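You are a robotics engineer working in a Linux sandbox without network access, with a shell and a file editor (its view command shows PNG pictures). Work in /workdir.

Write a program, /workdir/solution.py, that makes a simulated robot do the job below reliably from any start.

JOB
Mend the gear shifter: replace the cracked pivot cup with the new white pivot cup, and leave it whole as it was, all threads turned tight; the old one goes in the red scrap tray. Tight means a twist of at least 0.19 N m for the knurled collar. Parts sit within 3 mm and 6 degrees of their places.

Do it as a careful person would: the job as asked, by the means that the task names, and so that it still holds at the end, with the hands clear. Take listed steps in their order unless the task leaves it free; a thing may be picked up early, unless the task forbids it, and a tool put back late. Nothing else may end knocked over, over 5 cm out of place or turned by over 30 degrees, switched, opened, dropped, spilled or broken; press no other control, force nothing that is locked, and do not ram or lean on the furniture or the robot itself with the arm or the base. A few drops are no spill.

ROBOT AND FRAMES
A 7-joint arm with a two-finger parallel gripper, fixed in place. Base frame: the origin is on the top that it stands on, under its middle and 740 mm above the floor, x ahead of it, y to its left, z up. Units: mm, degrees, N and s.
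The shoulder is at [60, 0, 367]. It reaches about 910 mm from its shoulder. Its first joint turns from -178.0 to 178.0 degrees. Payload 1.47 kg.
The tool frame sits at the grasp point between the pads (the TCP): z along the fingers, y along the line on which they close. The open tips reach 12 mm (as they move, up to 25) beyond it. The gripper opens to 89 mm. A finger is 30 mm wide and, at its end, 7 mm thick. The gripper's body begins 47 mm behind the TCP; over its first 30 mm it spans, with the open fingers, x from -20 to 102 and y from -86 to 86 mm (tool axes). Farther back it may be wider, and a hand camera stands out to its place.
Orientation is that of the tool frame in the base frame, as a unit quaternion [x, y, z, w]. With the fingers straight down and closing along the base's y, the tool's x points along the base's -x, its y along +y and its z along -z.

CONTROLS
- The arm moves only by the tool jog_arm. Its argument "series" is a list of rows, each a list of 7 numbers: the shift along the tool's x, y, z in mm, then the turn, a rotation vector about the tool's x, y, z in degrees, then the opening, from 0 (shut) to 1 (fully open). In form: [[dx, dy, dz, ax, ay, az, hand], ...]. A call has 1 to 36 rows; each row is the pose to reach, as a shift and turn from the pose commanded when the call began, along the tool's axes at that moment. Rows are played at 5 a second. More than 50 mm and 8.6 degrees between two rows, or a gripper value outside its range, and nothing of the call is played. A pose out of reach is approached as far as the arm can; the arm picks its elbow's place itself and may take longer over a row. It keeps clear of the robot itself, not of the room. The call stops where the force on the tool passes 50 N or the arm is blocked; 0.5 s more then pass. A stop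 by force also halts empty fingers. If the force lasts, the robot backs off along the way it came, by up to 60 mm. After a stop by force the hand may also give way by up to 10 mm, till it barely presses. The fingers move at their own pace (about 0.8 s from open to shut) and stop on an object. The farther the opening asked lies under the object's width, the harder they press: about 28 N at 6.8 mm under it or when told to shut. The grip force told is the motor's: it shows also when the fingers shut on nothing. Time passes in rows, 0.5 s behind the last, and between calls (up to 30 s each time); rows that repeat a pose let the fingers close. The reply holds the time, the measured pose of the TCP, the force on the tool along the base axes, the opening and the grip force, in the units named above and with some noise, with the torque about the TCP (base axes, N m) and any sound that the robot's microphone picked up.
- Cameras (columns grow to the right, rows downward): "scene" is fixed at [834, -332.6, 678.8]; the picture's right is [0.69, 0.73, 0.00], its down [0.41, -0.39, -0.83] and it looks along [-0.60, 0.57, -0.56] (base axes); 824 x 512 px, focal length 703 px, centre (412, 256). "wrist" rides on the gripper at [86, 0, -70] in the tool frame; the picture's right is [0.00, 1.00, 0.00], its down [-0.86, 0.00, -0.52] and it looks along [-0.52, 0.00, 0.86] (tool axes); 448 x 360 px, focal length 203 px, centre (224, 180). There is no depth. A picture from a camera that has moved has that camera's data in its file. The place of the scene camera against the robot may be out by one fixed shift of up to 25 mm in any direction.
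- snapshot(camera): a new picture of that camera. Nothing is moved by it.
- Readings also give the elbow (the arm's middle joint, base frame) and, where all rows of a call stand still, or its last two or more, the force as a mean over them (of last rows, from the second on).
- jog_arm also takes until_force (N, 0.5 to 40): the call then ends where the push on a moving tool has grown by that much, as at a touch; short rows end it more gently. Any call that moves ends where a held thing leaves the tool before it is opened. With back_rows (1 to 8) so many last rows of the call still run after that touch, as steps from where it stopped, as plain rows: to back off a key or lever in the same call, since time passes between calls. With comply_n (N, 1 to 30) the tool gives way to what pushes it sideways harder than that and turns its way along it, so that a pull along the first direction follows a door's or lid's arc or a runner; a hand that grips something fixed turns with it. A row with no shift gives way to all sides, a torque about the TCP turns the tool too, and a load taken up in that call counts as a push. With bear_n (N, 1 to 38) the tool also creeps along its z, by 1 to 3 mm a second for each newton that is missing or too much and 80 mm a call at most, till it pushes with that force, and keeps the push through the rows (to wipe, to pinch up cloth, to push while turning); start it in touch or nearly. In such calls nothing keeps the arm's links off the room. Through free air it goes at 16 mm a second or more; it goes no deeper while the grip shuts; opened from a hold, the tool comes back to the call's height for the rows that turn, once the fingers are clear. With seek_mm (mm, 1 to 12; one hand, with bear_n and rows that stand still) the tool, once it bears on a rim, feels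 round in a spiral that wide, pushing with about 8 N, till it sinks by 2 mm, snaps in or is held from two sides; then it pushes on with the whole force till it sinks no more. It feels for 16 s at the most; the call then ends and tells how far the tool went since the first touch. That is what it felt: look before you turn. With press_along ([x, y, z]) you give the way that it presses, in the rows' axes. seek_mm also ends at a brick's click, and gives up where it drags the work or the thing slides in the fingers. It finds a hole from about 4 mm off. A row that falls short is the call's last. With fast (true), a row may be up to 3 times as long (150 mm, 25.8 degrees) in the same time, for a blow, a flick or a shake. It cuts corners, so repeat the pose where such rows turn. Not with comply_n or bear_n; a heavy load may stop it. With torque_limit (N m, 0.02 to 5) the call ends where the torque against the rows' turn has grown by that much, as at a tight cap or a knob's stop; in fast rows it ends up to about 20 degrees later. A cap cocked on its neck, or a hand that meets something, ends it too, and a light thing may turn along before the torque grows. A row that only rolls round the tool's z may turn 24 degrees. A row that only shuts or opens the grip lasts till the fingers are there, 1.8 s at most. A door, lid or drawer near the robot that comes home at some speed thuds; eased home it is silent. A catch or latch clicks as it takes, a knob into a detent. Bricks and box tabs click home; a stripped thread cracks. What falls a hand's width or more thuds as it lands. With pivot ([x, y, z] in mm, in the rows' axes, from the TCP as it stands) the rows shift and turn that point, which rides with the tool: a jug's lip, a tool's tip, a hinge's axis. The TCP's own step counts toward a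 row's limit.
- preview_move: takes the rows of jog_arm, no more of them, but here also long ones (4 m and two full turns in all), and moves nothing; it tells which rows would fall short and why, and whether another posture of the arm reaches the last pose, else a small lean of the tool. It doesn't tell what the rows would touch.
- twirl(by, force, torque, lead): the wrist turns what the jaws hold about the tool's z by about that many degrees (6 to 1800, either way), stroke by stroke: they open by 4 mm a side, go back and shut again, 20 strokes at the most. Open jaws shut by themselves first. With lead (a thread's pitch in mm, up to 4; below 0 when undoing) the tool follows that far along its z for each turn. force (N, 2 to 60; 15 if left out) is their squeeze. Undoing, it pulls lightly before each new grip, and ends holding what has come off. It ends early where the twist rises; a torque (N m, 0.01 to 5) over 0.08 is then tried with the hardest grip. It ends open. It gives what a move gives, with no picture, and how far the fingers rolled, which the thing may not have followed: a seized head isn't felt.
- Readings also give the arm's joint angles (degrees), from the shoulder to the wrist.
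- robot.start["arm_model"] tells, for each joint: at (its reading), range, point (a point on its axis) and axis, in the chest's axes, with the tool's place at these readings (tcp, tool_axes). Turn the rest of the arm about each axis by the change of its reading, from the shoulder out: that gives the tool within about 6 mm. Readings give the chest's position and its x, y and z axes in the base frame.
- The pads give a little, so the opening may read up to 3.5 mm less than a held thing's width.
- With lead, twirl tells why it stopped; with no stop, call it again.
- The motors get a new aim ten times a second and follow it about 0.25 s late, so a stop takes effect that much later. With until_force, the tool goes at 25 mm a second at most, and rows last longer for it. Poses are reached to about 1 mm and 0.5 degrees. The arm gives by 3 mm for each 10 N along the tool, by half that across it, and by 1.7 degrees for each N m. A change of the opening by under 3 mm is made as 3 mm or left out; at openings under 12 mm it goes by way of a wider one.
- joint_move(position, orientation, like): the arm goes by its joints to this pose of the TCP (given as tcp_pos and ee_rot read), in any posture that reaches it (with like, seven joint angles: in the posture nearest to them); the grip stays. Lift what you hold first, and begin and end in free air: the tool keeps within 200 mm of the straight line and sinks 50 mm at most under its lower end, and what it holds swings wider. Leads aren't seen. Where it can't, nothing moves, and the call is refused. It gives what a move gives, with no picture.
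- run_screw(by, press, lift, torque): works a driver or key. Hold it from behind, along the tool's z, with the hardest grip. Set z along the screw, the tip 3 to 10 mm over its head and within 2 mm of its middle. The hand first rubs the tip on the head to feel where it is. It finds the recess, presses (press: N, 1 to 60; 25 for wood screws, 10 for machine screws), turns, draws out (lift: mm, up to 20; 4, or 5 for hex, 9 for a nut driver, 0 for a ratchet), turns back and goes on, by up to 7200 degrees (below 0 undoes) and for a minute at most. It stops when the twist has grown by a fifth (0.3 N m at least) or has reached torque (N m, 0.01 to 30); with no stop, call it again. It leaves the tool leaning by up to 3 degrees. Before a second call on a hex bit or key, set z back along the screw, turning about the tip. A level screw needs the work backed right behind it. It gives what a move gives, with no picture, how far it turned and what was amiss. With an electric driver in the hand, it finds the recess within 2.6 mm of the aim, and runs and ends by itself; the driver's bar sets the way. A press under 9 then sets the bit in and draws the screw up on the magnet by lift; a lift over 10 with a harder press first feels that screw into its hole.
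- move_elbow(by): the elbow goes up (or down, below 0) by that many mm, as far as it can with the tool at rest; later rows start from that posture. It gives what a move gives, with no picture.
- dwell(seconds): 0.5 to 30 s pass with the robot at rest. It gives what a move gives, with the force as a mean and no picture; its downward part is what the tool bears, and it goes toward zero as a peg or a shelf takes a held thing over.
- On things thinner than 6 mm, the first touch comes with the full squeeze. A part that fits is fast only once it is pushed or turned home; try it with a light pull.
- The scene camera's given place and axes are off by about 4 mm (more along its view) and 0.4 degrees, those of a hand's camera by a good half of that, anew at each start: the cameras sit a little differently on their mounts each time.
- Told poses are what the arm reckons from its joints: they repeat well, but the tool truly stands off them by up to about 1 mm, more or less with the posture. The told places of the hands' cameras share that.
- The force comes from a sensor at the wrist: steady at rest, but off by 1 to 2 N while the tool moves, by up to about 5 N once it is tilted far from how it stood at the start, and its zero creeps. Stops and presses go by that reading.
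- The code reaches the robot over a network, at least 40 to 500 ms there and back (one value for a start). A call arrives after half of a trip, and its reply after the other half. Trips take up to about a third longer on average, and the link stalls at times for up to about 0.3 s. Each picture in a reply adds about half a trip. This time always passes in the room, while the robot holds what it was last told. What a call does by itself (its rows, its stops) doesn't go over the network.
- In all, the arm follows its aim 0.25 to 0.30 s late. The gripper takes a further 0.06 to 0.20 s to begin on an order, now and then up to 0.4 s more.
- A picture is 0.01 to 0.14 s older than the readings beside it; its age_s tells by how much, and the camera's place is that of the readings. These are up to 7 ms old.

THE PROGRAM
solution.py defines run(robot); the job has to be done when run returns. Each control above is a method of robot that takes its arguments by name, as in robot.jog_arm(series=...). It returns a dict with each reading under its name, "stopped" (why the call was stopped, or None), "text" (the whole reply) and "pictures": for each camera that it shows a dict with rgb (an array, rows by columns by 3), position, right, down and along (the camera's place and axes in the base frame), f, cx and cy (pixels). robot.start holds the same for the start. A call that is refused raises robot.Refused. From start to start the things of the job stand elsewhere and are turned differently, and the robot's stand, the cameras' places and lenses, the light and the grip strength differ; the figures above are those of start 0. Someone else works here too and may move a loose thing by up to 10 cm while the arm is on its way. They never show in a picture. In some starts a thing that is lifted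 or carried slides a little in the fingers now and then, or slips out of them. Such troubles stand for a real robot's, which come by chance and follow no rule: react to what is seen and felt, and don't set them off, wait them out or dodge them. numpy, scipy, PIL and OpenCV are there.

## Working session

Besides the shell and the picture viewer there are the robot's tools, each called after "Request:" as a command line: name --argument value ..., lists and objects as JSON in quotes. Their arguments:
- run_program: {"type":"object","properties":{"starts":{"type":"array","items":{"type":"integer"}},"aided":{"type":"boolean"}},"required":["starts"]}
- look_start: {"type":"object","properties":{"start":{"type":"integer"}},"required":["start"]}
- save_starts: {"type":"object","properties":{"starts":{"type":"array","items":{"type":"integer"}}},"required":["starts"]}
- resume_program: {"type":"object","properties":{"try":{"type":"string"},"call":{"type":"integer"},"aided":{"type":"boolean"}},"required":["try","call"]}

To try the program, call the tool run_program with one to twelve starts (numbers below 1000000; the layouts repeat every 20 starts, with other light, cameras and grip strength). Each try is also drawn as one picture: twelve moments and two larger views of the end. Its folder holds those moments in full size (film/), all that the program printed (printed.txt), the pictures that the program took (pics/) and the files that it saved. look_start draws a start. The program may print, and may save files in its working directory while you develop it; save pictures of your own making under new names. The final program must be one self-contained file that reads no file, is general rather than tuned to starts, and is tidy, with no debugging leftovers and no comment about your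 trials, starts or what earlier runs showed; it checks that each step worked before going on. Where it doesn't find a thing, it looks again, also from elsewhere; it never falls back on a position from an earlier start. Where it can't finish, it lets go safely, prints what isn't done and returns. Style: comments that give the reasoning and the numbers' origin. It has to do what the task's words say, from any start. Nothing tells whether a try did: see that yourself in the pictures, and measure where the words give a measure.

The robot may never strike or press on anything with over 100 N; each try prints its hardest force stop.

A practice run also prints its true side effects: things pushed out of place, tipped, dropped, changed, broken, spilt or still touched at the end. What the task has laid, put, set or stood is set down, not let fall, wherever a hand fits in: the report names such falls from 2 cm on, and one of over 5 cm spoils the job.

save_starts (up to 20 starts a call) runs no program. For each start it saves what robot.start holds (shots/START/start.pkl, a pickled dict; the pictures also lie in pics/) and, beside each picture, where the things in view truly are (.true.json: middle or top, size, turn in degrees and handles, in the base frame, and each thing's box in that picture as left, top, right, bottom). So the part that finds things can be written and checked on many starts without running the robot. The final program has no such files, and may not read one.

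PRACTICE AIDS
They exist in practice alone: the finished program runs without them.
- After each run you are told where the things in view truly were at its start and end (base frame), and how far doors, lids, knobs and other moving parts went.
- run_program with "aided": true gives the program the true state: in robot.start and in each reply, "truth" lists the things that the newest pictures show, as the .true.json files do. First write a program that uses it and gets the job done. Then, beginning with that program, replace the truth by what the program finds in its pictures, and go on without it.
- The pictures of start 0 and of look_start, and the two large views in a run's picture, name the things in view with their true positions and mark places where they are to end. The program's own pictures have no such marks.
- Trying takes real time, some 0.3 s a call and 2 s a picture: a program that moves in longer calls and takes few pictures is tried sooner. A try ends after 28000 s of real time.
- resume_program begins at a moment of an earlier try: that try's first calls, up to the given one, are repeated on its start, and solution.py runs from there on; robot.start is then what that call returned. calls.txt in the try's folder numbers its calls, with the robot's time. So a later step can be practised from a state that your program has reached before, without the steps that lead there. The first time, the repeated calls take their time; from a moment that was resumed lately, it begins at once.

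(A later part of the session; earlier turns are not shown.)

```bash
cd /workdir/dev && cat p3_vision.py
```

```text
# ----------------------------------------------------------------------------------- the things
# A shape is a list of convex pieces (colour, points). Each thing has its origin under the middle
# of its foot and z along its axis. The sizes were measured by fitting these shapes to pictures.

STEEP = 0.9               # up to this cosine (26 degrees) a part counts as standing


def lathe(colour, *profile):
    """A round piece from (height, radius) pairs; a single pair gives a face or a hole."""
    angles = np.linspace(0, 2 * np.pi, 32, endpoint=False)
    return colour, np.vstack([np.c_[r * np.cos(angles), r * np.sin(angles), np.full(32, z)] for z, r in profile])


def block(colour, half_x, half_y, bottom, top):
    return colour, box_skin((-half_x, -half_y, bottom), (half_x, half_y, top), 50)


def tilted(tilts, spacing):
    return [about_z(yaw) @ turn([tilt, 0, 0]) for tilt in tilts for yaw in range(0, 360, spacing)]


class Thing:
    """Something to be seen and kept clear of. Its pose is None while it is unknown."""

    def __init__(self, name, colour, shape, symmetry=None, solids=None):
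        self.name, self.colour, self.shape = name, colour, shape
        self.symmetry = symmetry                # turn after which it looks the same; None if round
        self.points = np.vstack([points for _, points in shape])
        self.height = self.points[:, 2].max()
        self.radius = np.abs(self.points[:, :2]).max(axis=0).mean()
        if solids is None and symmetry:
            solids = [box([0, 0, self.height / 2], self.points.max(axis=0) * [1, 1, 0.5])]
        self.solids = solids or [cylinder([0, 0, 0], UP, self.radius, self.height)]
        self.pose = None
        self.mark = self                        # what is looked for to find it

    def found_at(self, pose):
        self.pose = pose

    def centre(self, pose=None):
        return (pose or self.pose).apply([0, 0, self.height / 2])

    def top(self):
        return self.pose.apply(self.points)[:, 2].max()

    def attitudes(self):
        """Some of the ways in which it may be turned, close enough together for a fit to start."""
        if self.symmetry:
            return [about_z(yaw) for yaw in range(0, self.symmetry, 30)]
        return [np.eye(3)] + tilted((90,), 120)

    def resting(self, place, axes):
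        """Its pose when it rests on that place, turned like that."""
        lowest = (self.points @ axes[2]).min()
        return Pose(place - at_height(axes[:, 2] * self.height / 2, lowest), axes)

    def __call__(self, points):
        return distance_to(self.solids, self.pose.local(points))


class Part(Thing):
    """A round piece of the shifter. Built in, its foot is at the height `seat` and its lowest
    `sunk` mm are hidden. The pads take it `pinch` above its foot, where it is `width` wide."""
    sag = 0                                     # extra room under it, for sliding in the fingers

    def __init__(self, name, colour, shape, seat, pinch, width, sunk=0, solids=None):
        super().__init__(name, colour, shape, solids=solids)
        self.seat, self.pinch, self.width, self.sunk = seat, pinch, width, sunk
        self.opening = width + 21

    def built_in(self):
        """What shows of it in the shifter."""
        shape = [(colour, np.maximum(points, [-np.inf, -np.inf, self.sunk]))
                 for colour, points in self.shape if points[:, 2].max() > self.sunk]
        return Thing(self.name, self.colour, shape)


class Lever(Part):
    """The lever, with the blue seat ring that rides loose on it and by which it is found."""
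    sag = 20

    def __init__(self):
        solids = [cylinder([0, 0, 0], UP, 6, 128.5), cylinder([0, 0, 36], UP, 15, 33)]
        super().__init__("lever", "blue", lever_shape(), seat=37.5, pinch=85, width=12, sunk=57, solids=solids)
        self.mark = Thing("seat ring", "blue", [lathe("blue", (0, 14.7), (12, 14.7))])

    def found_at(self, pose):
        """Lying, it is known by its ring alone, and pinched clear of wherever that has slid to."""
        self.pose, self.shape, self.pinch = pose, lever_shape(), 85
        if pose.axis[2] < STEEP:
            ring = pose.local(self.mark.pose.apply(self.mark.points))
            self.shape, self.pinch = [("blue", ring)], ring[:, 2].max() + 20


def lever_shape(slide=0):
    """Stem, ball, shaft, the ring `slide` above the ball, more shaft, and the threaded end."""
    foot, top = 57 + slide, 69 + slide
    bare = [lathe("dark", (57, 5.9), (foot, 5.9))] if slide else []
    return [lathe("dark", (0, 5), (36, 5)), lathe(None, (36, 5), (41, 11), (47, 12.5), (53, 11), (57, 6)), *bare,
            lathe("blue", (foot, 14.7), (top, 14.7)), lathe("blue", (top, 14.7)),
            lathe("dark", (top, 5.9), (113, 5.9)), lathe(None, (113, 5), (128.5, 5))]


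def boot_shape(z=0):
    return [lathe("dark", (z, 28.1), (z + 15, 28.1), (z + 34.8, 15.9), (z + 42, 10.5))]


def cup_shape(colour):
    return [lathe(colour, (0, 14.7), (2, 15.1), (29, 15.1)),
            lathe(colour, (29, 15.1)), lathe(None, (29, 13.1)), lathe(colour, (0, 14.7)), lathe(None, (0, 10.2))]


COLLAR_SHAPE = [lathe("brass", (0, 24.8), (36, 24.8)),
                lathe("brass", (36, 24.4)), lathe(None, (36, 8.7)), lathe("brass", (0, 24.4)), lathe(None, (0, 20.8))]

HOUSING_SHAPE = [block("red", 95, 65, 0, 9.5), block("not red", 70.4, 48.5, 55.7, 55.7)]
HOUSING_SOLIDS = [box([0, 0, 8], [95, 65, 8]), box([0, 0, 32], [71, 49, 32]), cylinder([0, 0, 0], UP, 19, 85)]
HOLDER_SHAPE = [block("pale", 35, 35, 0, 40), block("pale", 35, 35, 40, 40), lathe(None, (40, 6.2))]
TRAY_SHAPE = [("red", np.vstack([block("red", 68, 52, 0, 0)[1], block("red", 74, 55, 30, 30)[1]]))]
TRAY_SOLIDS = [box(np.multiply(centre, [side, side, 1]), half) for side in (1, -1)
               for centre, half in (([71, 0, 15], [3, 55, 15]), ([0, 53, 15], [74, 2, 15]))]

# The leaflet is a sheet that leans back on a foot plate, propped by two ribs.
SHEET = Pose([0, -21, 133], turn([60.6, 0, 0]))
LEAFLET_SHAPE = [block("pale", 210, 96, 0, 4), ("pale", SHEET.apply(block("pale", 210, 152, 0, 0)[1]))]
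LEAFLET_SOLIDS = [box([0, 0, 2], [210, 96, 2]), box(SHEET.origin, [211, 153, 3], SHEET.axes),
                  box([0, 25, 95], [130, 107, 27], turn([107, 0, 0]))]

# The robot's own deck, foot, column and mast.
DECK = box([2, 38, 85], [130, 182, 17])
FOOT = lathe(None, (0, 105), (70, 105))
STAND_SOLIDS = [DECK, cylinder([0, 0, 0], UP, 105, 70), cylinder([60, 0, 100], UP, 65, 330),
                cylinder([-75, 165, 100], UP, 45, 800)]
STAND_SHAPE = [(None, box_skin((-130, -146, 68), (134, 230, 102), 50)), FOOT,
               (None, box_skin((0, -60, 100), (120, 60, 430), 50)),
               (None, box_skin((-105, 135, 100), (-45, 195, 700), 50))]


# ---------------------------------------------------------------------------------------- sight

def sample(image, pixels):
    """The image between its pixels; pixel i covers the coordinates i to i + 1."""
    grid = np.atleast_2d((pixels - 0.5).astype(np.float32).view(np.complex64)[..., 0])
    values = cv2.remap(image, grid.real.copy(), grid.imag.copy(), cv2.INTER_LINEAR)
    return values.reshape(pixels.shape[:-1] + image.shape[2:])


def outward_normals(polygon):
    return unit((np.roll(polygon, -1, axis=0) - polygon)[:, ::-1] * [1, -1])


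class View:
    """A picture of the hand camera. `free` is 1 where nothing known blocks the sight."""

    def __init__(self, picture, hand, mount, opening):
        self.hand, self.camera = hand, hand @ mount
        self.f, self.middle = picture["f"], np.array([picture["cx"], picture["cy"]])
        self.rgb = cv2.GaussianBlur(np.asarray(picture["rgb"], np.float32), (0, 0), 0.6)
        self.free = np.ones(self.rgb.shape[:2], np.float32)
        self.free[int(0.9 * len(self.free)):] = 0                       # the gripper's body
        boxes = [box_skin(low, high) for low, high in hand_boxes(opening)[:7]]
        links = [np.vstack([boxes[i + 1], boxes[i][boxes[i][:, 2] < -15] * [1, 1.1, 1]]) for i in (1, 4)]
        self.hide([hand.apply(points) for points in boxes + links])
        self.colours = {}

    def classify(self, table_rgb):
        """Rate each pixel for each colour. Ratios to the table's grey cancel cast and exposure;
        each ramp spans the gap between the values measured on that material and on the others."""
        red, green, blue = np.moveaxis(np.log((self.rgb / table_rgb + 0.06) / 1.06), -1, 0)
        light, rosy, yellow = (red + green + blue) / 3, red - green, green - blue
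        warm = cv2.GaussianBlur(red - blue, (0, 0), 0.8)
        maps = {"red": ramp(rosy - yellow, 0.15, 0.45) * ramp(rosy, 0.2, 0.4),
                "brass": ramp(yellow, 0.2, 0.42) * ramp(rosy - 0.45 * yellow, 0.08, 0.0),
                "brown": ramp(yellow, 0.2, 0.35) * ramp(rosy - 0.45 * yellow, -0.04, 0.05),
                "blue": ramp(yellow, -0.2, -0.45),
                "dark": ramp(light, -0.8, -1.3) * ramp(np.abs(warm), 0.6, 0.35),
                "pale": (np.maximum(ramp(warm, 0.03, 0.08), ramp(light, 0.25, 0.45))
                         * ramp(warm, 0.42, 0.3) * ramp(light, -1.4, -0.9)),
                "table": (ramp(np.abs(warm), 0.08, 0.04) * ramp(light, -1.1, -0.8) * ramp(light, 0.4, 0.25)
                          * ramp(ndimage.gaussian_gradient_magnitude(light, 1.2), 0.04, 0.02))}
        maps["not red"] = 1 - maps["red"]
        self.colours = {name: values.astype(np.float32) for name, values in maps.items()}

    def project(self, points):
        local = self.camera.local(points)
        return self.middle + self.f * local[..., :2] / np.maximum(local[..., 2:], 1)

    def hull(self, points):
        """Those of the points that span their outline, and their pixels."""
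        ahead = np.flatnonzero(self.camera.local(points)[:, 2] > 10)
        if len(ahead) < 3:
            return ahead[:0], np.zeros((0, 2))
        pixels = self.project(points[ahead])
        corners = cv2.convexHull(pixels.astype(np.float32), returnPoints=False)[:, 0]
        return ahead[corners], pixels[corners]

    def hide(self, clouds):
        clear = np.ones_like(self.free)
        for points in clouds:
            corners, pixels = self.hull(points)
            if len(corners):
                cv2.fillConvexPoly(clear, pixels.astype(np.int32), 0)
        self.free = self.free * cv2.erode(clear, np.ones((5, 5)))

    def past(self, things, bounds=None):
        """This view without what those things cover, nor what lies beyond the table's bounds."""
        view = copy.copy(self)
        view.hide([thing.pose.apply(points) for thing in things for _, points in thing.shape])
        if bounds:
            pixels = np.dstack(np.indices(self.free.shape)[::-1]) + 0.5 - self.middle
            rays = np.dstack([pixels, np.full(self.free.shape, self.f)]) @ self.camera.axes.T
            ground = self.camera.origin + rays * self.camera.origin[2] / np.maximum(-rays[..., 2:], 1e-3)
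            view.free = view.free * (bounds(ground) > 0)
        return view

    def pieces(self, thing, pose):
        """(colour, corners, their pixels) of each piece, the farthest along the axis first."""
        level = pose.local(self.camera.origin)[2]
        found = []
        for colour, points in sorted(thing.shape, key=lambda piece: -abs(level - piece[1][:, 2].mean())):
            corners, pixels = self.hull(pose.apply(points))
            if len(corners) > 2:
                found.append((colour, points[corners], pixels))
        return found

    def overlap(self, thing, pose):
        """Shares of the thing's picture that show its colour and that can be seen, and the same
        for a band round it. It is drawn into a small window, so its size costs no time."""
        pieces = self.pieces(thing, pose)
        if not pieces:
            return np.zeros(4)
        pixels = np.clip(np.vstack([p for _, _, p in pieces]), -100, 2 * self.middle + 100)
        scale = 48 / max(np.ptp(pixels, axis=0).max(), 1)
        shift = 32 - scale * (pixels.min(axis=0) + pixels.max(axis=0)) / 2
        warp = np.c_[scale * np.eye(2), shift + scale / 2 - 0.5]

        def window(image):
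            return cv2.warpAffine(image, warp, (64, 64))

        def drawn(colours):
            mask = np.zeros((128, 128), np.uint8)
            for colour, _, polygon in pieces:
                corners = (32 * (polygon * scale + shift) - 8).astype(np.int32)
                cv2.fillConvexPoly(mask, corners, 255 * (colour in colours), shift=4)
            return cv2.resize(mask, (64, 64), interpolation=cv2.INTER_AREA) / np.float32(255)

        def shares(mask, colour):
            seen = mask * free
            return np.array([(seen * window(self.colours[colour])).sum(), seen.sum()]) / (mask.sum() + 1)

        free = window(self.free)
        colours = {colour for colour, _, _ in pieces}
        whole = drawn(colours)
        inside = [shares(drawn({colour}), colour) for colour in colours - {None}] or [np.zeros(2)]
        return np.r_[np.mean(inside, axis=0), shares(cv2.dilate(whole, np.ones((13, 13))) - whole, thing.colour)]

    def outline(self, thing, pose):
        """Points of the thing (in its own axes) on its visible edges, and the edges' normals."""
        pieces = self.pieces(thing, pose)
        found = [np.zeros((0, 5))]
        for i, (_, corners, polygon) in enumerate(pieces):
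            run = np.r_[0, np.cumsum(np.linalg.norm(np.roll(polygon, -1, axis=0) - polygon, axis=1))]
            stops = np.linspace(0, run[-1], int(np.clip(run[-1] / 2, 8, 160)), endpoint=False)
            part, side = np.modf(np.interp(stops, run, np.arange(len(run))))
            side = side.astype(int) % len(corners)
            points = corners[side] + part[:, None] * (np.roll(corners, -1, axis=0) - corners)[side]
            pixels = self.project(pose.apply(points))
            seen = sample(self.free, pixels) > 0.99
            for _, _, cover in pieces[i + 1:]:
                normals = outward_normals(cover)
                seen &= (pixels @ normals.T - (cover * normals).sum(axis=1)).max(axis=1) > 0.3
            found.append(np.c_[points, outward_normals(polygon)[side]][seen])
        return np.hsplit(np.vstack(found), [3])

    def edges(self, thing, pose, reach):
        """For each outline point, the clearest step in colour within about `reach` pixels."""
        points, normals = self.outline(thing, pose)
        if not len(points):
            return points, normals, np.zeros((0, 2)), np.zeros(0)
        offsets = np.arange(-2.5 * reach - 1, 2.5 * reach + 1.1, 0.25)
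        lines = self.project(pose.apply(points))[:, None] + offsets[:, None] * normals[:, None]
        along = (normals[:, ::-1] * [1, -1])[:, None]
        profile = np.mean([sample(self.rgb, lines + k * along) for k in (-1, 0, 1)], axis=0)
        slope = 4 * np.sqrt((ndimage.gaussian_filter1d(profile, 2, axis=1, order=1) ** 2).mean(axis=-1))
        peak = slope == ndimage.maximum_filter1d(slope, 3, axis=1)
        best = np.argmax(peak * slope / (slope + 10) * np.exp(-0.5 * (offsets / reach) ** 2), axis=1)
        rows = np.arange(len(points))
        strength = slope[rows, best] ** 2
        return points, normals, lines[rows, best], strength / (strength + 4 ** 2)   # grain gives 1 to 2


# How far a fit may change a pose: spreads of the shifts along, and turns about, x, y and z.
SLIDING = np.array([30, 30, 0, 0, 0, 0.0])
RISING = np.array([0, 0, 30, 0, 0, 0.0])
TURNING = np.array([0, 0, 0, 0, 0, 20.0])
TIPPING = np.array([0, 0, 0, 20, 20, 0.0])
ANYHOW = SLIDING + RISING + TURNING + TIPPING
FROM_AFAR = (6, 4, 3, 2, 1, 1)      # pixels within which edges are sought, round by round


def nudged(thing, pose, step):
    return pose.turned(turn(step[3:]), thing.centre(pose)).shifted(step[:3])


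def match(thing, pose, views):
    """Near 1 if the thing's colours fill its outline and end there; near 0 if not, or unseen."""
    shares = np.array([view.overlap(thing, pose) for view in views])
    inside, seen, around, seen_around = shares.sum(axis=0)
    return inside / (seen + 0.1) * ramp(shares[:, 1].max(), 0.05, 0.3) - (around + 0.05) / (seen_around + 0.1)


def fit_colours(thing, pose, views, freedom):
    """The pose nearby that matches best."""
    steps = np.diag([0.4 * thing.radius] * 3 + [15] * 3)[freedom > 0]
    simplex = np.vstack([np.zeros(len(steps)), np.eye(len(steps))])
    best = minimize(lambda x: -match(thing, nudged(thing, pose, x @ steps), views), simplex[0], method="Nelder-Mead",
                    options={"initial_simplex": simplex, "xatol": 0.04, "fatol": 0.01, "maxfev": 35 * len(steps)})
    return nudged(thing, pose, best.x @ steps)


def edge_misses(pose, views, edges):
    """By how many pixels each outline point misses its edge."""
    return np.concatenate([((view.project(pose.apply(points)) - pixels) * normals).sum(axis=1)
                           for view, (points, normals, pixels, _) in zip(views, edges)])


def fit_outline(thing, views, posed, count, reaches=(3, 2, 1, 1)):
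    """Choose `count` numbers, each expected within about 1 of 0, so that the outline at
    posed(numbers) lies on edges. Returns the pose and the share of its outline that does."""
    numbers = np.zeros(count)
    for reach in reaches:
        pose = posed(numbers)
        edges = [view.edges(thing, pose, reach) for view in views]
        weights = np.concatenate([edge[3] for edge in edges])
        for _ in range(4):
            misses = edge_misses(posed(numbers), views, edges)
            slopes = np.array([edge_misses(posed(numbers + 1e-3 * e), views, edges) - misses for e in np.eye(count)])
            weighted = 1e3 * slopes * weights / (1 + (misses / (0.4 * reach)) ** 2)   # stray edges count little
            numbers -= np.linalg.solve(1e3 * weighted @ slopes.T + np.eye(count), weighted @ misses + numbers)
    pose = posed(numbers)
    return pose, (weights * (np.abs(edge_misses(pose, views, edges)) < 1)).sum() / (len(weights) + 5)


def fit_edges(thing, pose, views, freedom, **options):
    steps = np.diag(freedom)[freedom > 0]
    return fit_outline(thing, views, lambda x: nudged(thing, pose, x @ steps), len(steps), **options)


class Grid:
    """A square of level points, for maps seen from above."""

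    def __init__(self, middle, half, spacing):
        ticks = np.arange(-half, half + 1, spacing)
        self.spacing = spacing
        self.points = np.stack(np.meshgrid(ticks + middle[0], ticks + middle[1], [0.0]), -1)[:, :, 0]

    def gather(self, views, colour, height=0.0):
        """In how many views each point shows that colour, and in how many it can be seen."""
        shown = seen = 0
        for view in views:
            pixels = view.project(self.points + height * UP)
            free = sample(view.free, pixels)
            shown, seen = shown + free * sample(view.colours[colour], pixels), seen + free
        return shown, seen

    def blobs(self, views, colour, height, radius):
        """High where a patch of that colour and size stands out from what is round it."""
        maps = self.gather(views, colour, height)

        def share(width):
            shown, seen = (cv2.GaussianBlur(m, (0, 0), width / self.spacing) for m in maps)
            return shown / (seen + 0.3)
        return np.maximum(share(0.6 * radius) - share(1.8 * radius), 0)

    def peaks(self, values, count):
        rows, columns = np.nonzero((values == ndimage.maximum_filter(values, 7)) & (values > 0.02))
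        best = np.argsort(-values[rows, columns])[:count]
        return self.points[rows[best], columns[best]]


def rated(thing, pose, views, freedom, **options):
    """The pose after a fit to the edges, and how well colours and edges then agree (0 to 1)."""
    pose, share = fit_edges(thing, pose, views, freedom, **options)
    return pose, 0.4 * match(thing, pose, views) + 0.6 * share


def best_fit(thing, guesses, views, freedom):
    """Refine the four most promising guesses; returns the best pose and its rating. Colours draw a
    guess in from farther off, but a good guess is safer with the edges alone."""
    results = []
    for guess in sorted(guesses, key=lambda pose: -match(thing, pose, views))[:4]:
        spins = not thing.symmetry and abs(guess.axis[2]) > 0.999
        free = freedom * (TURNING == 0) if spins else freedom
        results += [rated(thing, pose, views, free) for pose in (guess, fit_colours(thing, guess, views, free))]
    return max(results, key=lambda result: result[1], default=(None, 0))


def fit_any_way(part, centre, views):
    """The pose and rating of a part with its middle about there, in whatever attitude. Only its
    holes tell its ends apart, so the edges decide."""
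    guesses = [Pose(centre - axes[:, 2] * part.height / 2, axes)
               for axes in tilted((0, 180), 360) + tilted((45, 90, 130), 45)]
    pose, _ = max((fit_edges(part, guess, views, ANYHOW, reaches=FROM_AFAR) for guess in guesses),
                  key=lambda fit: fit[1] + 0.02 * fit[0].axis[2])
    return settled(part, pose, views)


def fit_lever(ring, views):
    """The same for the lever, given the middle of its ring. If it lies, the ring may have slid."""
    def through_ring(axes, slide):
        return Pose(ring - (63 + slide) * axes[:, 2], axes)

    def swing(axes, slide):
        return fit_outline(levers[slide], views, lambda x: through_ring(axes @ turn([*20 * x, 0]), slide), 2)

    def slides(axes):
        return list(levers) if axes[2, 2] < 0.6 else [0]

    levers = {slide: Thing("lever", "blue", lever_shape(slide)) for slide in range(0, 41, 4)}
    attitudes = [np.eye(3)] + tilted((8, 16, 30), 30) + tilted((45, 60, 75, 87), 6)
    attitudes.sort(key=lambda axes: -max(match(levers[s], through_ring(axes, s), views) for s in slides(axes)[::4]))
    pose, _, slide = max(((*swing(axes, slide), slide) for axes in attitudes[:16] for slide in slides(axes)),
                         key=lambda fit: fit[1])
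    pose, rating = settled(levers[slide], pose, views)
    return pose, rating + 0.1 * (pose.axis[2] < STEEP)      # lying, it mirrors the lamps and rates lower


def settled(part, pose, views):
    """A part most likely stands straight, and on the table: more freedom has to earn a better fit.
    A sliver fits almost anywhere, so the full rating takes more than one whole view of it."""
    results = [(0.0, *rated(part, pose, views, ANYHOW))]
    if abs(pose.axis[2]) > 0.99:
        straight = pose.turned(turn_between(pose.axis, np.sign(pose.axis[2]) * UP), part.centre(pose))
        on_table = part.resting(at_height(straight.origin, 0), straight.axes)
        results += [(0.03, *rated(part, straight, views, SLIDING + RISING)), (0.06, *rated(part, on_table, views, SLIDING))]
    _, pose, rating = max(results, key=lambda result: result[0] + result[2])
    return pose, rating * min(sum(view.overlap(part, pose)[1] for view in views) / 1.2, 1)


def find_table(views, grid):
    """Which points of the grid make up the largest even grey area."""
    shown, seen = grid.gather(views, "table")
    labels, _ = ndimage.label(ndimage.binary_opening(shown > 0.5 * seen + 0.2, iterations=2))
    return labels == 1 + np.argmax(np.bincount(labels.ravel(), minlength=2)[1:])


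def fence(points, axes, margin=0):
    """An obstacle: all that is outside the level rectangle with these axes round the points."""
    low, high = (points @ axes).min(axis=0) - margin, (points @ axes).max(axis=0) + margin
    return lambda p: np.minimum(p @ axes - low, high - p @ axes)[..., :2].min(axis=-1)


def calibrate(shifter, views, mount):
    """Fit the camera's mount and the shifter's pose together. Seen from several sides, an error
    of the mount goes round with the hand while the shifter stays, which tells the two apart."""
    start, fitted = shifter.pose, [mount]

    def posed(x):
        fitted[0] = mount @ Pose(3 * x[:3], turn(0.3 * x[3:6]))
        for view in views:
            view.camera = view.hand @ fitted[0]
        return nudged(shifter, start, np.r_[10 * x[6:8], 0, 0, 0, 5 * x[8]])
    shifter.pose, share = fit_outline(shifter, views, posed, 9, reaches=(8, 5, 3, 2, 1, 1))
    return fitted[0], share
```

```bash
cd /workdir/dev && cat build.sh log.py drop.py ed.py f.sh core.py mkset.py t15.py; ls; ls ..; ls ../tries | tail -30
```

```text
#!/bin/bash
cd /workdir/dev; cat p1_geom.py p2_arm.py p3_vision.py p4_place.py p5_job.py "$@" > ../solution.py; python3 -m py_compile ../solution.py; wc -l ../solution.py


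# ---- development log
import pickle as _pk, time as _time, builtins as _b, traceback as _tb
_STD=('time','tcp_pos','ee_rot','force','wrist_torque','grip_width','grip_force','joint angles','elbow','chest position','chest axes',"joints allow a turn about the tool's z of",'mean force')
_LF=open('log.txt','w')
def _p(*a): _b.print(*a,file=_LF,flush=True)
def print(*a):
    _p('>>>',*a)
    if not str(a[0]).startswith('Done') or 'back the dust' in a[0]: _b.print(*a)
def angle_between(a,b): return float(np.degrees(np.arccos(np.clip(a@b,-1,1))))
def _ps(p):
    if p is None: return 'None'
    return '%s tilt %.1f yaw %.0f'%(p.origin.round(1).tolist(),angle_between(p.axis,UP),bearing(p.axis if abs(p.axis[2])<.9999 else p.axes[:,0]))
class _Log:
    def __init__(s,robot): s._r=robot; s.start=robot.start; s.Refused=robot.Refused; s.n=0; s.last=robot.start; s.seen={}; s.snaps=[]; s.truth={}
    due=None
    def inject(s,f,kw):
        j=_J[0]
        if not (j.held and j.arm.held_width) or s.due is None or 'bear_n' in kw: return f(**kw)
        rows=[list(r) for r in kw['series']]
        if s.due>=len(rows): s.due-=len(rows); return f(**kw)
        k=s.due; s.due=None; rows=(rows+rows[-1:]*3)[:k+3]; rows=[list(r) for r in rows]
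        for r in rows[k:]: r[6]=min((j.arm.width+22)/89,1)
        f(series=rows); s.n+=1; r=dict(f(series=[[0,0,0,0,0,0,0]])); r['stopped']='the held thing left the tool; the commanded pose is now the measured one'
        _p('>>> INJECT',j.held.name,'foot %.0f'%(Pose(r['tcp_pos'],j.arm.aim.axes)@j.grip).apply(j.held.points)[:,2].min(),r['tcp_pos']); return r
    def __getattr__(s,name):
        f=getattr(s._r,name)
        def call(**kw):
            s.n+=1
            try: r=s.inject(f,kw) if name=='jog_arm' else f(**kw)
            except s.Refused as e: _p(f'#{s.n}',name,'REFUSED',e); raise
            if name=='snapshot':
                s.snaps.append(dict(n=s.n,cam=kw['camera'],pic=r['pictures'][kw['camera']],truth=r.get('truth'),last={k:v for k,v in s.last.items() if k not in('pictures','truth')}))
                _p(f'#{s.n} snap {len(s.snaps)-1}',kw['camera'])
                for t in r.get('truth') or []:
                    s.truth[t['name']]=t
                    v=(t.get('centre'),t.get('yaw'),t.get('tilt'),t.get('foot_top_z'))
                    if s.seen.get(t['name'])!=v and t['name']!='scrap': _p('      T',t['name'],*v)
                    s.seen[t['name']]=v
            elif 'tcp_pos' in r:
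                s.last=r; R=Rotation.from_quat(r['ee_rot']).as_matrix(); y,l=yaw_and_lean(R)
                _p(f'#{s.n}',name[:5],{k:v for k,v in kw.items() if k not in('series','position','orientation','like')} or '','t',r['time'],r['tcp_pos'],'yaw %.0f lean %.0f %.0f'%(y,l[0],l[1]),'F',r.get('mean force',r['force']),'Tz',r['wrist_torque'][2],'w',r['grip_width'],r['grip_force'],'q',[round(q) for q in r['joint angles']],*[l[:110] for l in r['text'].split('\n') if l.split(':')[0] not in _STD])
            else: _p(f'#{s.n}',name,r['text'][:300])
            return r
        return call
_bf=best_fit
def best_fit(thing,guesses,views,*a,**k):
    p,q=_bf(thing,guesses,views,*a,**k); _p('   FIT',thing.name,len(views),'views',_ps(p),'q %.2f'%q); return p,q
_rm=roomiest
def roomiest(options,gap_of):
    t=_time.process_time()
    try: b=_rm(options,gap_of)
    except Failed: _p('   PLAN none'); raise
    _p('   PLAN',(b.origin.round(1).tolist(),'roll %.0f'%roll_of(b),yaw_and_lean(b.axes)[1].round().tolist()) if isinstance(b,Pose) else [round(x) for x in b],'tight %.0f'%gap_of(b),'%.1fs'%(_time.process_time()-t)); return b
_cal=calibrate
def calibrate(sh,v,m):
    r=_cal(sh,v,m); _p('   CAL',_ps(sh.pose),(m.inverse()@r[0]).origin.round(1),'%.2f'%r[1]); return r
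def _wrap(name):
    f=getattr(Job,name)
    def g(s,*a,**k):
        _p('  >',name,*[x.name for x in a if isinstance(x,Thing)]); r=f(s,*a,**k)
        if name in('inspect','search'): _p('  <',name,r,_ps(a[0].pose))
        return r
    setattr(Job,name,g)
for _n in ('pick','park','lower','let_go','inspect','search','regroup','screw','unscrew','find','review','straighten'): _wrap(_n)
_J=[None]; _DROP={}
_ini=Job.__init__
def _init(s,r): _J[0]=s; _ini(s,r); s.rng=np.random.default_rng(int(r.start['pictures']['wrist']['rgb'].sum())); s.dropped=set()
Job.__init__=_init
_ps_=Job.persist
def _persist(s,step,*a):
    s.robot.due=None
    if a and s.rng.random()<_DROP.get(a[0].name,0): s.robot.due=int(s.rng.integers(10,38))
    return _ps_(s,step,*a)
Job.persist=_persist
_lk=Job.look
def _look(s):
    v=_lk(s); P=lambda p: p and (p.origin,p.axes)
    s.robot.snaps[-1]['state']=dict(mount=P(s.mount),rgb=s.table_rgb,poses={t.name:P(t.pose) for t in s.things},held=s.held and s.held.name,grip=P(s.grip)); return v
Job.look=_look
_run=run
def run(robot):
    L=_Log(robot); t=_time.process_time()
    try: _run(L)
    except Exception: print(_tb.format_exc()[-900:])
    finally:
        _pk.dump(dict(start=dict(robot.start),snaps=L.snaps),open('snaps.pkl','wb')); print('cpu',round(_time.process_time()-t),'snaps',len(L.snaps))
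_DROP.update({'dust boot':.5,'collar':.5,'lever':.3,'cracked cup':.6,'white cup':.8})
def sub(f,a,b):
    s=open(f).read(); assert s.count(a)==1,(f,a,s.count(a)); open(f,'w').write(s.replace(a,b))
def span(f,a,b,new):
    s=open(f).read(); i=s.index(a); j=s.index(b,i) if b else len(s); open(f,'w').write(s[:i]+new+s[j:])
f () 
{ 
    awk -v a="#$2 " -v b="#$3 " 'index($0,a)==1{p=1} p{print} index($0,b)==1{exit}' ../runs/$1/log.txt | sed -e 's/the commanded pose.*//' -e 's/the force on the tool //' -e 's/ t [0-9.]* / /' -e 's/jog_a//' | cut -c1-190
}
import os; os.environ['OPENBLAS_NUM_THREADS']='1'
for f in ('p1_geom','p2_arm','p3_vision','p4_place','p5_job'): exec(compile(open(f'/workdir/dev/{f}.py').read(),f,'exec'))
from u import *
from layouts import layout
import time,sys
np.set_printoptions(suppress=True,linewidth=170,precision=2)
def tpose(t): return Pose([*t['centre'][:2],t.get('foot_top_z',[0])[0]],about_z(t['yaw']))
def angle_between(a,b): return float(np.degrees(np.arccos(np.clip(a@b,-1,1))))
def ps(p): return 'None' if p is None else '%s tilt %.1f yaw %.0f'%(p.origin.round(1).tolist(),angle_between(p.axis,UP),bearing(p.axis if abs(p.axis[2])<.9999 else p.axes[:,0]))
def draw(v,*tp,k=1,crop=None):
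    im=cv2.resize(v.raw,None,fx=k,fy=k,interpolation=cv2.INTER_CUBIC)
    for t,p in tp:
        if p is not None:
            for a in v.project(p.apply(v.outline(t,p)[0]))*k: cv2.circle(im,tuple(int(x) for x in a),0 if k<4 else 1,(0,255,0),-1)
    return cut(v,im,crop,k) if crop is not None else im
def cut(v,im,c,k,h=150):
    u=v.project(c)*k; return cv2.getRectSubPix(im,(2*h,2*h),(float(u[0]),float(u[1])))
def cmap(v,c,k=1,crop=None):
    im=cv2.resize((v.colours[c]*255*(.3+.7*v.free)).astype(np.uint8),None,fx=k,fy=k); return cut(v,im,crop,k) if crop is not None else im
class Fake:
    def __init__(s,run):
        d=snaps(run); s.start=d['start']; s.D=d['snaps']; s.job=Job(s)
    def snapshot(s,camera): return {'pictures':{camera:s.D[s.i]['pic']}}
    def at(s,i):
        s.i=i; j=s.job; sn=s.D[i]; st=sn['state']; P=lambda p: p and Pose(*p)
        j.arm._read(sn['last']); j.arm.aim=j.arm.pose; j.arm.opening=j.arm.width; j.mount=P(st['mount']); j.table_rgb=st['rgb']; j.grip=P(st['grip']); j.held=None
        for t in j.things:
            t.pose=P(st['poses'].get(t.name))
            if t.name==st['held']: j.held=t
        return j
    def view(s,i):
        v=s.at(i).look(); v.raw=s.D[i]['pic']['rgb']; return v
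def surveyed(r):
    F=Fake(r); i=next(i for i,d in enumerate(F.D) if d['state']['poses']['white cup'] is not None)
    k=next(i for i,d in enumerate(F.D) if d['state']['poses']['leaflet'] is not None)
    V=[F.view(n) for n in range(k-6,k)]; j=F.at(i); j.update(V); j.map_table(V)
    j.walls=[fence(np.vstack([j.table_points, j.leaflet.pose.apply([0, -1000, 0])]), j.table_axes,12)]
    j.elbow_room=fence(np.vstack([j.table_points, j.leaflet.pose.apply([0, -1000, 0]),j.stand.points]), j.table_axes,12)
    return F,j
def gaps(j,h,but=()):
    skin=hand_skin(j.held.opening if j.held else j.arm.opening); nm=lambda t:getattr(t,'name','wall')
    a=min((t(h.apply(skin)).min(),nm(t)) for t in j.known(but)+j.walls); q=j.kinematics.solve(h)
    if q is None: return 'hand %.0f %s, no ik'%a
    c,r=j.kinematics.forearm(q); b=min(((t(c)-r).min(),nm(t)) for t in j.known([j.stand])+j.walls)
    return 'hand %.0f %s, arm %.0f %s, deck %.0f, lee %.0f q %s'%(*a,*b,(DECK(c)-r).min(),j.kinematics.leeway(q),q.round().astype(int))
def case(c):
    F=Fake.__new__(Fake); F.start=c['start']; F.D=c['snaps']; F.job=Job(F); n=len(F.D)
    V=[F.view(i) for i in range(n-3,n)]; j=F.job; j.table_edge=edge_of(c['run'])
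    return j,next(t for t in j.things if t.name==c['name']),V

def edge_of(r):
    f='/tmp/edge_%s.pkl'%r
    if not os.path.exists(f):
        j=surveyed(r)[1]; pickle.dump((j.table_points,j.table_axes),open(f,'wb'))
    return fence(*pickle.load(open(f,'rb')))
from core import *
import re
NM={'dust boot':'rubber dust boot','collar':'knurled collar','lever':'shift lever','cracked cup':'cracked pivot cup','white cup':'white pivot cup','scrap tray':'red scrap tray','lever holder':'lever holder'}
out=pickle.load(open('/tmp/set.pkl','rb')) if os.path.exists('/tmp/set.pkl') else []
for f in sorted(sum([glob.glob('/workdir/runs/%s*/log.txt'%a) for a in sys.argv[1:]],[])):
    r=f.split('/')[-2]; cases=[]; name=None
    if any(c['run']==r for c in out): continue
    for l in open(f):
        m=re.match(r'  > inspect (.*)',l)
        if m: name=m[1]; ids=[]
        m=re.match(r'#\d+ snap (\d+)',l)
        if m and name: ids.append(int(m[1]))
        if l.startswith('  < inspect') and name: cases.append((name,ids,l.strip()[10:])); name=None
    if not cases: continue
    d=snaps(r); D=d['snaps']; last=None; rep=0
    for name,ids,res in cases:
        T=[t for i in ids[-4:] for t in D[i]['truth'] or [] if t['name']==NM[name]] or [t for i in range(max(ids[0]-3,0),ids[-1]) for t in D[i]['truth'] or [] if t['name']==NM[name] and r=='017_start147']
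        if not T: print('no truth',r,name,ids[-1],res); continue
        key=(name,tuple(T[-1]['centre'])); rep=rep+1 if key==last else 0; last=key
        if rep>1: continue
        st=dict(d['start']); st['pictures']={'wrist':{k:v for k,v in st['pictures']['wrist'].items() if k!='rgb'}}
        out.append(dict(run=r,name=name,ids=ids,res=res,T=T[-1],start=st,snaps=[D[i] for i in ids[-4:]]))
pickle.dump(out,open('/tmp/set.pkl','wb'))
for i,c in enumerate(out): print(i,c['run'],c['name'],c['ids'][-1],len(c['ids']),c['T']['centre'],c['T'].get('tilt'),'|',c['res'])
from core import *
S=pickle.load(open('/tmp/set.pkl','rb'))
ids=eval(sys.argv[1])
for i in ids:
    c=S[i]; j,t,V=case(c); V=[v.past(j.look_alikes(t)) for v in V]; T=np.array(c['T']['centre']); t0=time.time()
    pl=np.mean([v.hand.origin for v in V],0); pl=t.centre() if flat_distance(t.centre(),pl)<130 else pl
    p,q,*sl=j.measure(t,V,pl)
    d=np.linalg.norm(t.centre(p)-T) if p else -1; tl=angle_between(p.axis,UP) if p else -1
    print(i,c['name'],'T',c['T']['tilt'],'off %.0f'%flat_distance(pl,T),'| tilt %.0f d %.1f q %.2f'%(tl,d,q),'along %.1f dz %.1f'%((t.centre(p)-T)@p.axis,(t.centre(p)-T)[2]),'%.0fs'%(time.time()-t0),'' if d<2.5 and abs(tl-c['T']['tilt'])<5 and q>SURE else '<<<<<',flush=True)
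a.png
aided.py
build.sh
c1.py
c2.py
c3.py
c4.py
cal.pkl
core.py
core0.py
drop.py
drops.py
e1.py
e2.py
e3.py
e4.py
e5.py
e6.py
e7.py
ed.py
f.sh
lay.py
layouts.py
lib0.py
log.py
m1.py
m2.py
m_scene0.png
m_scene1.png
m_wrist0.png
m_wrist1.png
mine.py
mkset.py
mont.py
o1.py
o2.py
o3.py
old
p1_geom.py
p2_arm.py
p3_vision.py
p4_place.py
p5_job.py
probe.py
q.py
sheet.py
sim.py
sum.py
t1.py
t10.py
t11.py
t12.py
t13.py
t14.py
t15.py
t16.py
t17.py
t18.py
t19.py
t2.py
t3.py
t4.py
t5.py
t6.py
t7.py
t8.py
t9.py
u.py
v.py
__pycache__
dev
pics
runs
shots
solution.py
start0ls: cannot access '../tries': No such file or directory
```

```bash
cd /workdir/dev && mkdir -p old/v18 && cp p*.py old/v18/ && ./build.sh && ls /tmp/set.pkl && python3 mkset.py 018 | tail -100
```

```text
1633 ../solution.py
/tmp/set.pkl
24 014_start104 white cup 63 5 [-9.0, -377.0, 92.0] 49 | False [-20.9, -375.3, 94.3] tilt 90.0 yaw -7
25 014_start104 white cup 91 4 [165.0, -441.0, 15.0] 0 | True [151.0, -447.5, 15.1] tilt 90.0 yaw 21
26 014_start104 white cup 96 4 [165.0, -441.0, 15.0] 0 | True [164.9, -442.1, 0.0] tilt 0.0 yaw 5
27 014_start104 dust boot 111 4 [152.0, -561.0, 21.0] 0 | True [151.5, -561.0, 0.0] tilt 0.0 yaw 0
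28 014_start105 white cup 31 6 [473.0, 210.0, 94.0] 116 | True [473.8, 226.6, 90.5] tilt 90.0 yaw -92
29 014_start105 white cup 39 7 [473.0, 210.0, 94.0] 116 | True [485.1, 208.4, 95.4] tilt 105.8 yaw 177
30 014_start106 dust boot 17 4 [-115.0, -571.0, 21.0] 0 | True [-114.6, -570.9, 0.0] tilt 0.0 yaw 3
31 014_start106 white cup 47 13 [199.0, -442.0, 15.0] 0 | True [200.6, -441.8, 29.0] tilt 180.0 yaw -0
32 014_start106 white cup 62 13 [-134.0, -374.0, 15.0] 90 | True [-127.4, -361.1, 15.1] tilt 90.0 yaw -118
33 014_start106 lever 74 4 [-7.0, -490.0, 38.0] 58 | False [-1.9, -487.8, 0.0] tilt 0.0 yaw 0
34 014_start106 lever 81 4 [-7.0, -490.0, 38.0] 58 | False [-1.9, -487.8, 0.0] tilt 0.0 yaw 0
35 014_start107 dust boot 17 4 [743.0, 74.0, 20.0] 122 | False [553.6, 68.1, 0.0] tilt 0.0 yaw 0
36 014_start107 dust boot 24 4 [743.0, 74.0, 20.0] 122 | True [725.8, 77.8, 32.3] tilt 123.0 yaw -13
37 014_start107 dust boot 30 4 [564.0, -78.0, 20.0] 122 | True [581.7, -78.6, 32.3] tilt 123.0 yaw 177
38 014_start107 lever 41 4 [672.0, 90.0, 64.0] 0 | True [671.7, 89.8, 0.0] tilt 0.0 yaw -11
39 014_start107 cracked cup 46 4 [797.0, -124.0, 19.0] 90 | True [811.0, -123.9, 19.4] tilt 90.0 yaw -177
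40 014_start107 cracked cup 58 4 [442.0, -20.0, 15.0] 90 | True [442.8, -5.0, 15.1] tilt 90.0 yaw -90
41 014_start109 dust boot 17 4 [337.0, 216.0, 20.0] 122 | True [324.4, 203.4, 32.3] tilt 123.0 yaw 44
42 014_start109 dust boot 23 4 [457.0, 203.0, 21.0] 0 | True [457.1, 202.8, 0.0] tilt 0.0 yaw 0
43 014_start109 dust boot 49 4 [366.0, 192.0, 20.0] 122 | True [368.9, 209.7, 32.3] tilt 123.0 yaw -97
44 014_start109 dust boot 55 4 [427.0, 168.0, 20.0] 122 | True [410.5, 163.4, 32.3] tilt 123.0 yaw 15
45 014_start109 dust boot 61 4 [488.0, 200.0, 21.0] 0 | True [488.6, 200.0, 0.0] tilt 0.0 yaw -0
46 014_start112 cracked cup 28 4 [330.0, -10.0, 81.0] 0 | True [329.6, -9.7, 66.6] tilt 0.0 yaw 0
47 014_start112 white cup 48 13 [326.0, -9.0, 92.0] 47 | False [330.2, -9.8, 66.0] tilt 0.0 yaw 0
48 014_start112 white cup 64 13 [326.0, -9.0, 92.0] 47 | False [330.2, -9.8, 66.0] tilt 0.0 yaw 0
49 014_start114 lever 22 5 [549.0, -389.0, 13.0] 88 | True [509.5, -352.7, 14.7] tilt 90.0 yaw -42
50 014_start114 lever 28 4 [594.0, -433.0, 12.0] 96 | False [521.5, -372.3, 0.0] tilt 0.0 yaw 0
51 014_start114 lever 45 4 [594.0, -433.0, 12.0] 96 | False [521.5, -372.3, 0.0] tilt 0.0 yaw 0
52 014_start118 collar 21 4 [540.0, 231.0, 18.0] 0 | True [540.4, 231.8, 0.0] tilt 0.0 yaw -0
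53 014_start118 cracked cup 33 4 [59.0, 361.0, 19.0] 0 | True [59.5, 361.5, 4.2] tilt 0.0 yaw 4
54 014_start118 white cup 46 6 [378.0, 91.0, 94.0] 66 | True [379.2, 104.2, 88.0] tilt 90.0 yaw -105
55 015_start123 white cup 29 4 [673.0, -332.0, 15.0] 0 | True [673.8, -331.4, 0.0] tilt 0.0 yaw 4
56 015_start124 cracked cup 30 4 [-39.0, -515.0, 15.0] 0 | True [-38.8, -514.5, 0.0] tilt 0.0 yaw -4
57 015_start135 lever 23 4 [55.0, 348.0, 64.0] 0 | True [54.6, 347.7, 0.0] tilt 0.0 yaw 25
58 015_start70 white cup 29 4 [435.0, -163.0, 15.0] 0 | True [434.9, -162.9, 1.4] tilt 0.0 yaw 6
59 017_start137 lever 23 4 [360.0, -303.0, 64.0] 0 | True [360.8, -303.1, 0.0] tilt 0.0 yaw -21
60 017_start145 lever 36 4 [201.0, 189.0, 68.0] 0 | True [201.3, 189.2, 3.8] tilt 0.0 yaw 16
61 017_start146 dust boot 40 4 [-37.0, -511.0, 20.0] 122 | True [-51.3, -501.1, 31.1] tilt 123.0 yaw -33
62 017_start146 dust boot 46 4 [-125.0, -559.0, 21.0] 0 | True [-124.0, -559.4, 0.0] tilt 0.0 yaw 6
63 017_start147 lever 23 4 [430.0, -71.0, 64.0] 0 | True [430.0, -70.9, 0.0] tilt 0.0 yaw -25
64 017_start147 cracked cup 43 13 [572.0, -71.0, 15.0] 0 | True [572.1, -71.0, 0.0] tilt 0.0 yaw 9
65 017_start147 white cup 63 13 [181.0, -218.0, 15.0] 0 | True [192.4, -227.0, 15.1] tilt 90.0 yaw 140
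66 017_start147 white cup 88 7 [651.0, 137.0, 15.0] 90 | True [654.4, 122.9, 15.1] tilt 90.0 yaw 101
67 017_start147 white cup 101 11 [650.0, 132.0, 15.0] 0 | True [650.3, 132.4, 0.0] tilt 0.0 yaw -1
68 017_start155 lever 23 4 [54.0, 351.0, 64.0] 0 | True [53.9, 351.5, 0.0] tilt 0.0 yaw 26
69 017_start155 collar 38 4 [59.0, 350.0, 18.0] 0 | True [58.6, 350.5, 0.0] tilt 0.0 yaw -2
70 017_start155 collar 45 4 [-23.0, 351.0, 18.0] 0 | True [-22.7, 351.9, 0.0] tilt 0.0 yaw 3
71 017_start157 lever 23 4 [361.0, -304.0, 64.0] 0 | True [361.3, -304.7, 0.0] tilt 0.0 yaw -20
72 018_start100 collar 21 6 [443.0, 265.0, 18.0] 180 | True [442.8, 264.4, 36.0] tilt 180.0 yaw 22
73 018_start100 collar 28 3 [389.0, -33.0, 25.0] 90 | True [392.1, -50.8, 25.7] tilt 89.3 yaw 100
74 018_start100 lever 33 3 [650.0, 110.0, 68.0] 0 | True [649.9, 110.8, 4.1] tilt 0.0 yaw 0
75 018_start100 cracked cup 44 6 [215.0, 228.0, 15.0] 0 | True [215.3, 228.4, 0.0] tilt 0.0 yaw 0
76 018_start100 white cup 53 3 [522.0, 187.0, 15.0] 0 | True [521.2, 187.5, 1.6] tilt 0.0 yaw 3
77 018_start100 collar 67 6 [553.0, 101.0, 18.0] 180 | True [553.0, 100.0, 36.0] tilt 180.0 yaw -7
78 018_start100 collar 72 3 [466.0, 237.0, 25.0] 90 | True [482.9, 237.3, 24.2] tilt 87.2 yaw -179
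79 018_start100 collar 77 3 [499.0, 237.0, 18.0] 0 | True [498.4, 237.2, 0.0] tilt 0.0 yaw 1
80 018_start101 dust boot 19 6 [330.0, 90.0, 121.0] 0 | True [330.1, 90.7, 100.0] tilt 0.0 yaw 0
81 018_start101 white cup 41 9 [447.0, 154.0, 15.0] 180 | True [448.1, 154.1, 29.0] tilt 180.0 yaw -3
82 018_start101 white cup 46 3 [396.0, -31.0, 15.0] 90 | True [399.2, -45.4, 16.0] tilt 89.6 yaw 100
83 018_start101 white cup 51 3 [400.0, -47.0, 15.0] 0 | True [401.2, -46.8, 0.0] tilt 0.0 yaw 15
84 018_start101 lever 59 3 [601.0, 110.0, 68.0] 0 | True [601.0, 110.0, 4.7] tilt 0.0 yaw 0
85 018_start101 dust boot 73 6 [534.0, 20.0, 21.0] 180 | True [534.1, 19.6, 28.3] tilt 0.0 yaw 0
86 018_start102 dust boot 16 3 [387.0, 199.0, 21.0] 0 | True [386.3, 199.1, 0.0] tilt 0.0 yaw -0
87 018_start104 dust boot 16 3 [95.0, -334.0, 20.0] 122 | True [109.5, -324.1, 32.1] tilt 121.6 yaw -143
88 018_start104 dust boot 24 6 [-69.0, -620.0, 20.0] 122 | True [-61.2, -629.0, 20.2] tilt 5.1 yaw 126
89 018_start104 cracked cup 35 3 [271.0, -87.0, 19.0] 0 | True [271.6, -87.3, 3.9] tilt 0.0 yaw -8
90 018_start104 dust boot 54 3 [-69.0, -620.0, 20.0] 122 | True [-63.4, -626.9, 21.6] tilt 26.4 yaw -28
91 018_start104 dust boot 65 6 [-93.0, -663.0, 20.0] 122 | True [-81.2, -677.1, 32.1] tilt 121.9 yaw 130
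92 018_start104 dust boot 70 3 [131.0, -552.0, 21.0] 0 | True [130.6, -552.7, 0.0] tilt 0.0 yaw -89
93 018_start105 white cup 28 3 [467.0, 207.0, 92.0] 47 | True [475.0, 213.9, 83.0] tilt 47.2 yaw -141
94 018_start105 white cup 33 3 [393.0, 48.0, 15.0] 0 | True [392.4, 48.3, 0.0] tilt 0.0 yaw -3
95 018_start105 dust boot 50 6 [651.0, 27.0, 21.0] 180 | True [650.9, 27.1, 27.4] tilt 0.0 yaw -1
96 018_start105 dust boot 55 3 [624.0, 102.0, 20.0] 122 | True [606.0, 98.0, 31.2] tilt 121.4 yaw 14
97 018_start105 dust boot 60 3 [270.0, 315.0, 21.0] 0 | True [269.1, 314.6, 0.0] tilt 0.0 yaw -89
98 018_start106 dust boot 16 3 [-112.0, -574.0, 21.0] 0 | True [-112.5, -573.8, 0.0] tilt 0.0 yaw 2
99 018_start106 white cup 39 6 [90.0, -433.0, 15.0] 90 | True [105.2, -433.0, 15.5] tilt 90.8 yaw -179
100 018_start106 white cup 44 3 [-141.0, -362.0, 15.0] 180 | True [-141.3, -362.1, 29.0] tilt 180.0 yaw 3
101 018_start106 white cup 49 3 [-133.0, -454.0, 15.0] 90 | True [-141.6, -442.2, 16.0] tilt 90.1 yaw -53
102 018_start106 white cup 54 3 [-145.0, -363.0, 15.0] 0 | True [-144.8, -363.5, 0.0] tilt 0.0 yaw -6
103 018_start106 lever 65 6 [12.0, -530.0, 13.0] 87 | True [6.8, -591.5, 11.8] tilt 88.6 yaw 84
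104 018_start107 dust boot 16 3 [1017.0, -110.0, 21.0] 0 | False [554.3, 67.9, 0.0] tilt 0.0 yaw 0
105 018_start107 dust boot 29 3 [1017.0, -110.0, 21.0] 0 | False [554.3, 67.9, 0.0] tilt 0.0 yaw 0
106 018_start108 dust boot 16 3 [125.0, -537.0, 21.0] 0 | True [125.4, -536.6, 0.0] tilt 0.0 yaw 4
107 018_start108 collar 26 6 [-10.0, -380.0, 100.0] 0 | True [-10.0, -379.9, 82.2] tilt 0.0 yaw 0
108 018_start108 dust boot 48 3 [211.0, -491.0, 35.0] 46 | False [52.5, -450.3, 0.0] tilt 0.0 yaw 0
109 018_start108 dust boot 54 3 [211.0, -491.0, 35.0] 46 | True [226.8, -492.0, 19.8] tilt 45.4 yaw 174
110 018_start108 dust boot 78 3 [234.0, -501.0, 35.0] 43 | False [242.7, -500.2, 19.8] tilt 45.4 yaw 180
111 018_start108 dust boot 84 3 [234.0, -501.0, 35.0] 43 | False [242.7, -500.2, 19.8] tilt 45.4 yaw 180
112 018_start112 cracked cup 30 6 [330.0, -10.0, 81.0] 0 | True [330.2, -9.9, 66.0] tilt 0.0 yaw 0
113 018_start114 cracked cup 23 3 [281.0, 202.0, 15.0] 0 | True [281.0, 202.1, 0.0] tilt 0.0 yaw -14
114 018_start118 collar 23 6 [613.0, 284.0, 18.0] 180 | True [613.3, 283.4, 36.0] tilt 180.0 yaw 25
115 018_start118 collar 28 3 [666.0, -37.0, 25.0] 90 | True [666.0, -54.8, 24.8] tilt 89.2 yaw 90
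116 018_start118 collar 33 3 [544.0, 211.0, 18.0] 0 | True [544.5, 210.6, 0.0] tilt 0.0 yaw -1
117 018_start118 cracked cup 41 3 [60.0, 361.0, 19.0] 0 | True [60.0, 361.1, 4.5] tilt 0.0 yaw 17
118 018_start118 white cup 54 6 [319.0, 185.0, 15.0] 0 | True [319.4, 184.4, 0.0] tilt 0.0 yaw -1
119 018_start118 lever 64 3 [650.0, 110.0, 68.0] 0 | True [649.8, 110.5, 4.0] tilt 0.0 yaw 0
120 018_start118 collar 75 6 [442.0, 215.0, 18.0] 180 | True [441.8, 214.6, 36.0] tilt 180.0 yaw 13
121 018_start118 collar 80 3 [662.0, -13.0, 25.0] 90 | True [661.7, -31.1, 24.6] tilt 88.7 yaw 89
122 018_start118 collar 85 3 [547.0, 205.0, 18.0] 0 | True [547.0, 205.5, 0.0] tilt 0.0 yaw -4
123 018_start118 dust boot 93 3 [566.0, -11.0, 21.0] 0 | True [566.5, -11.4, 0.0] tilt 0.0 yaw -4
```

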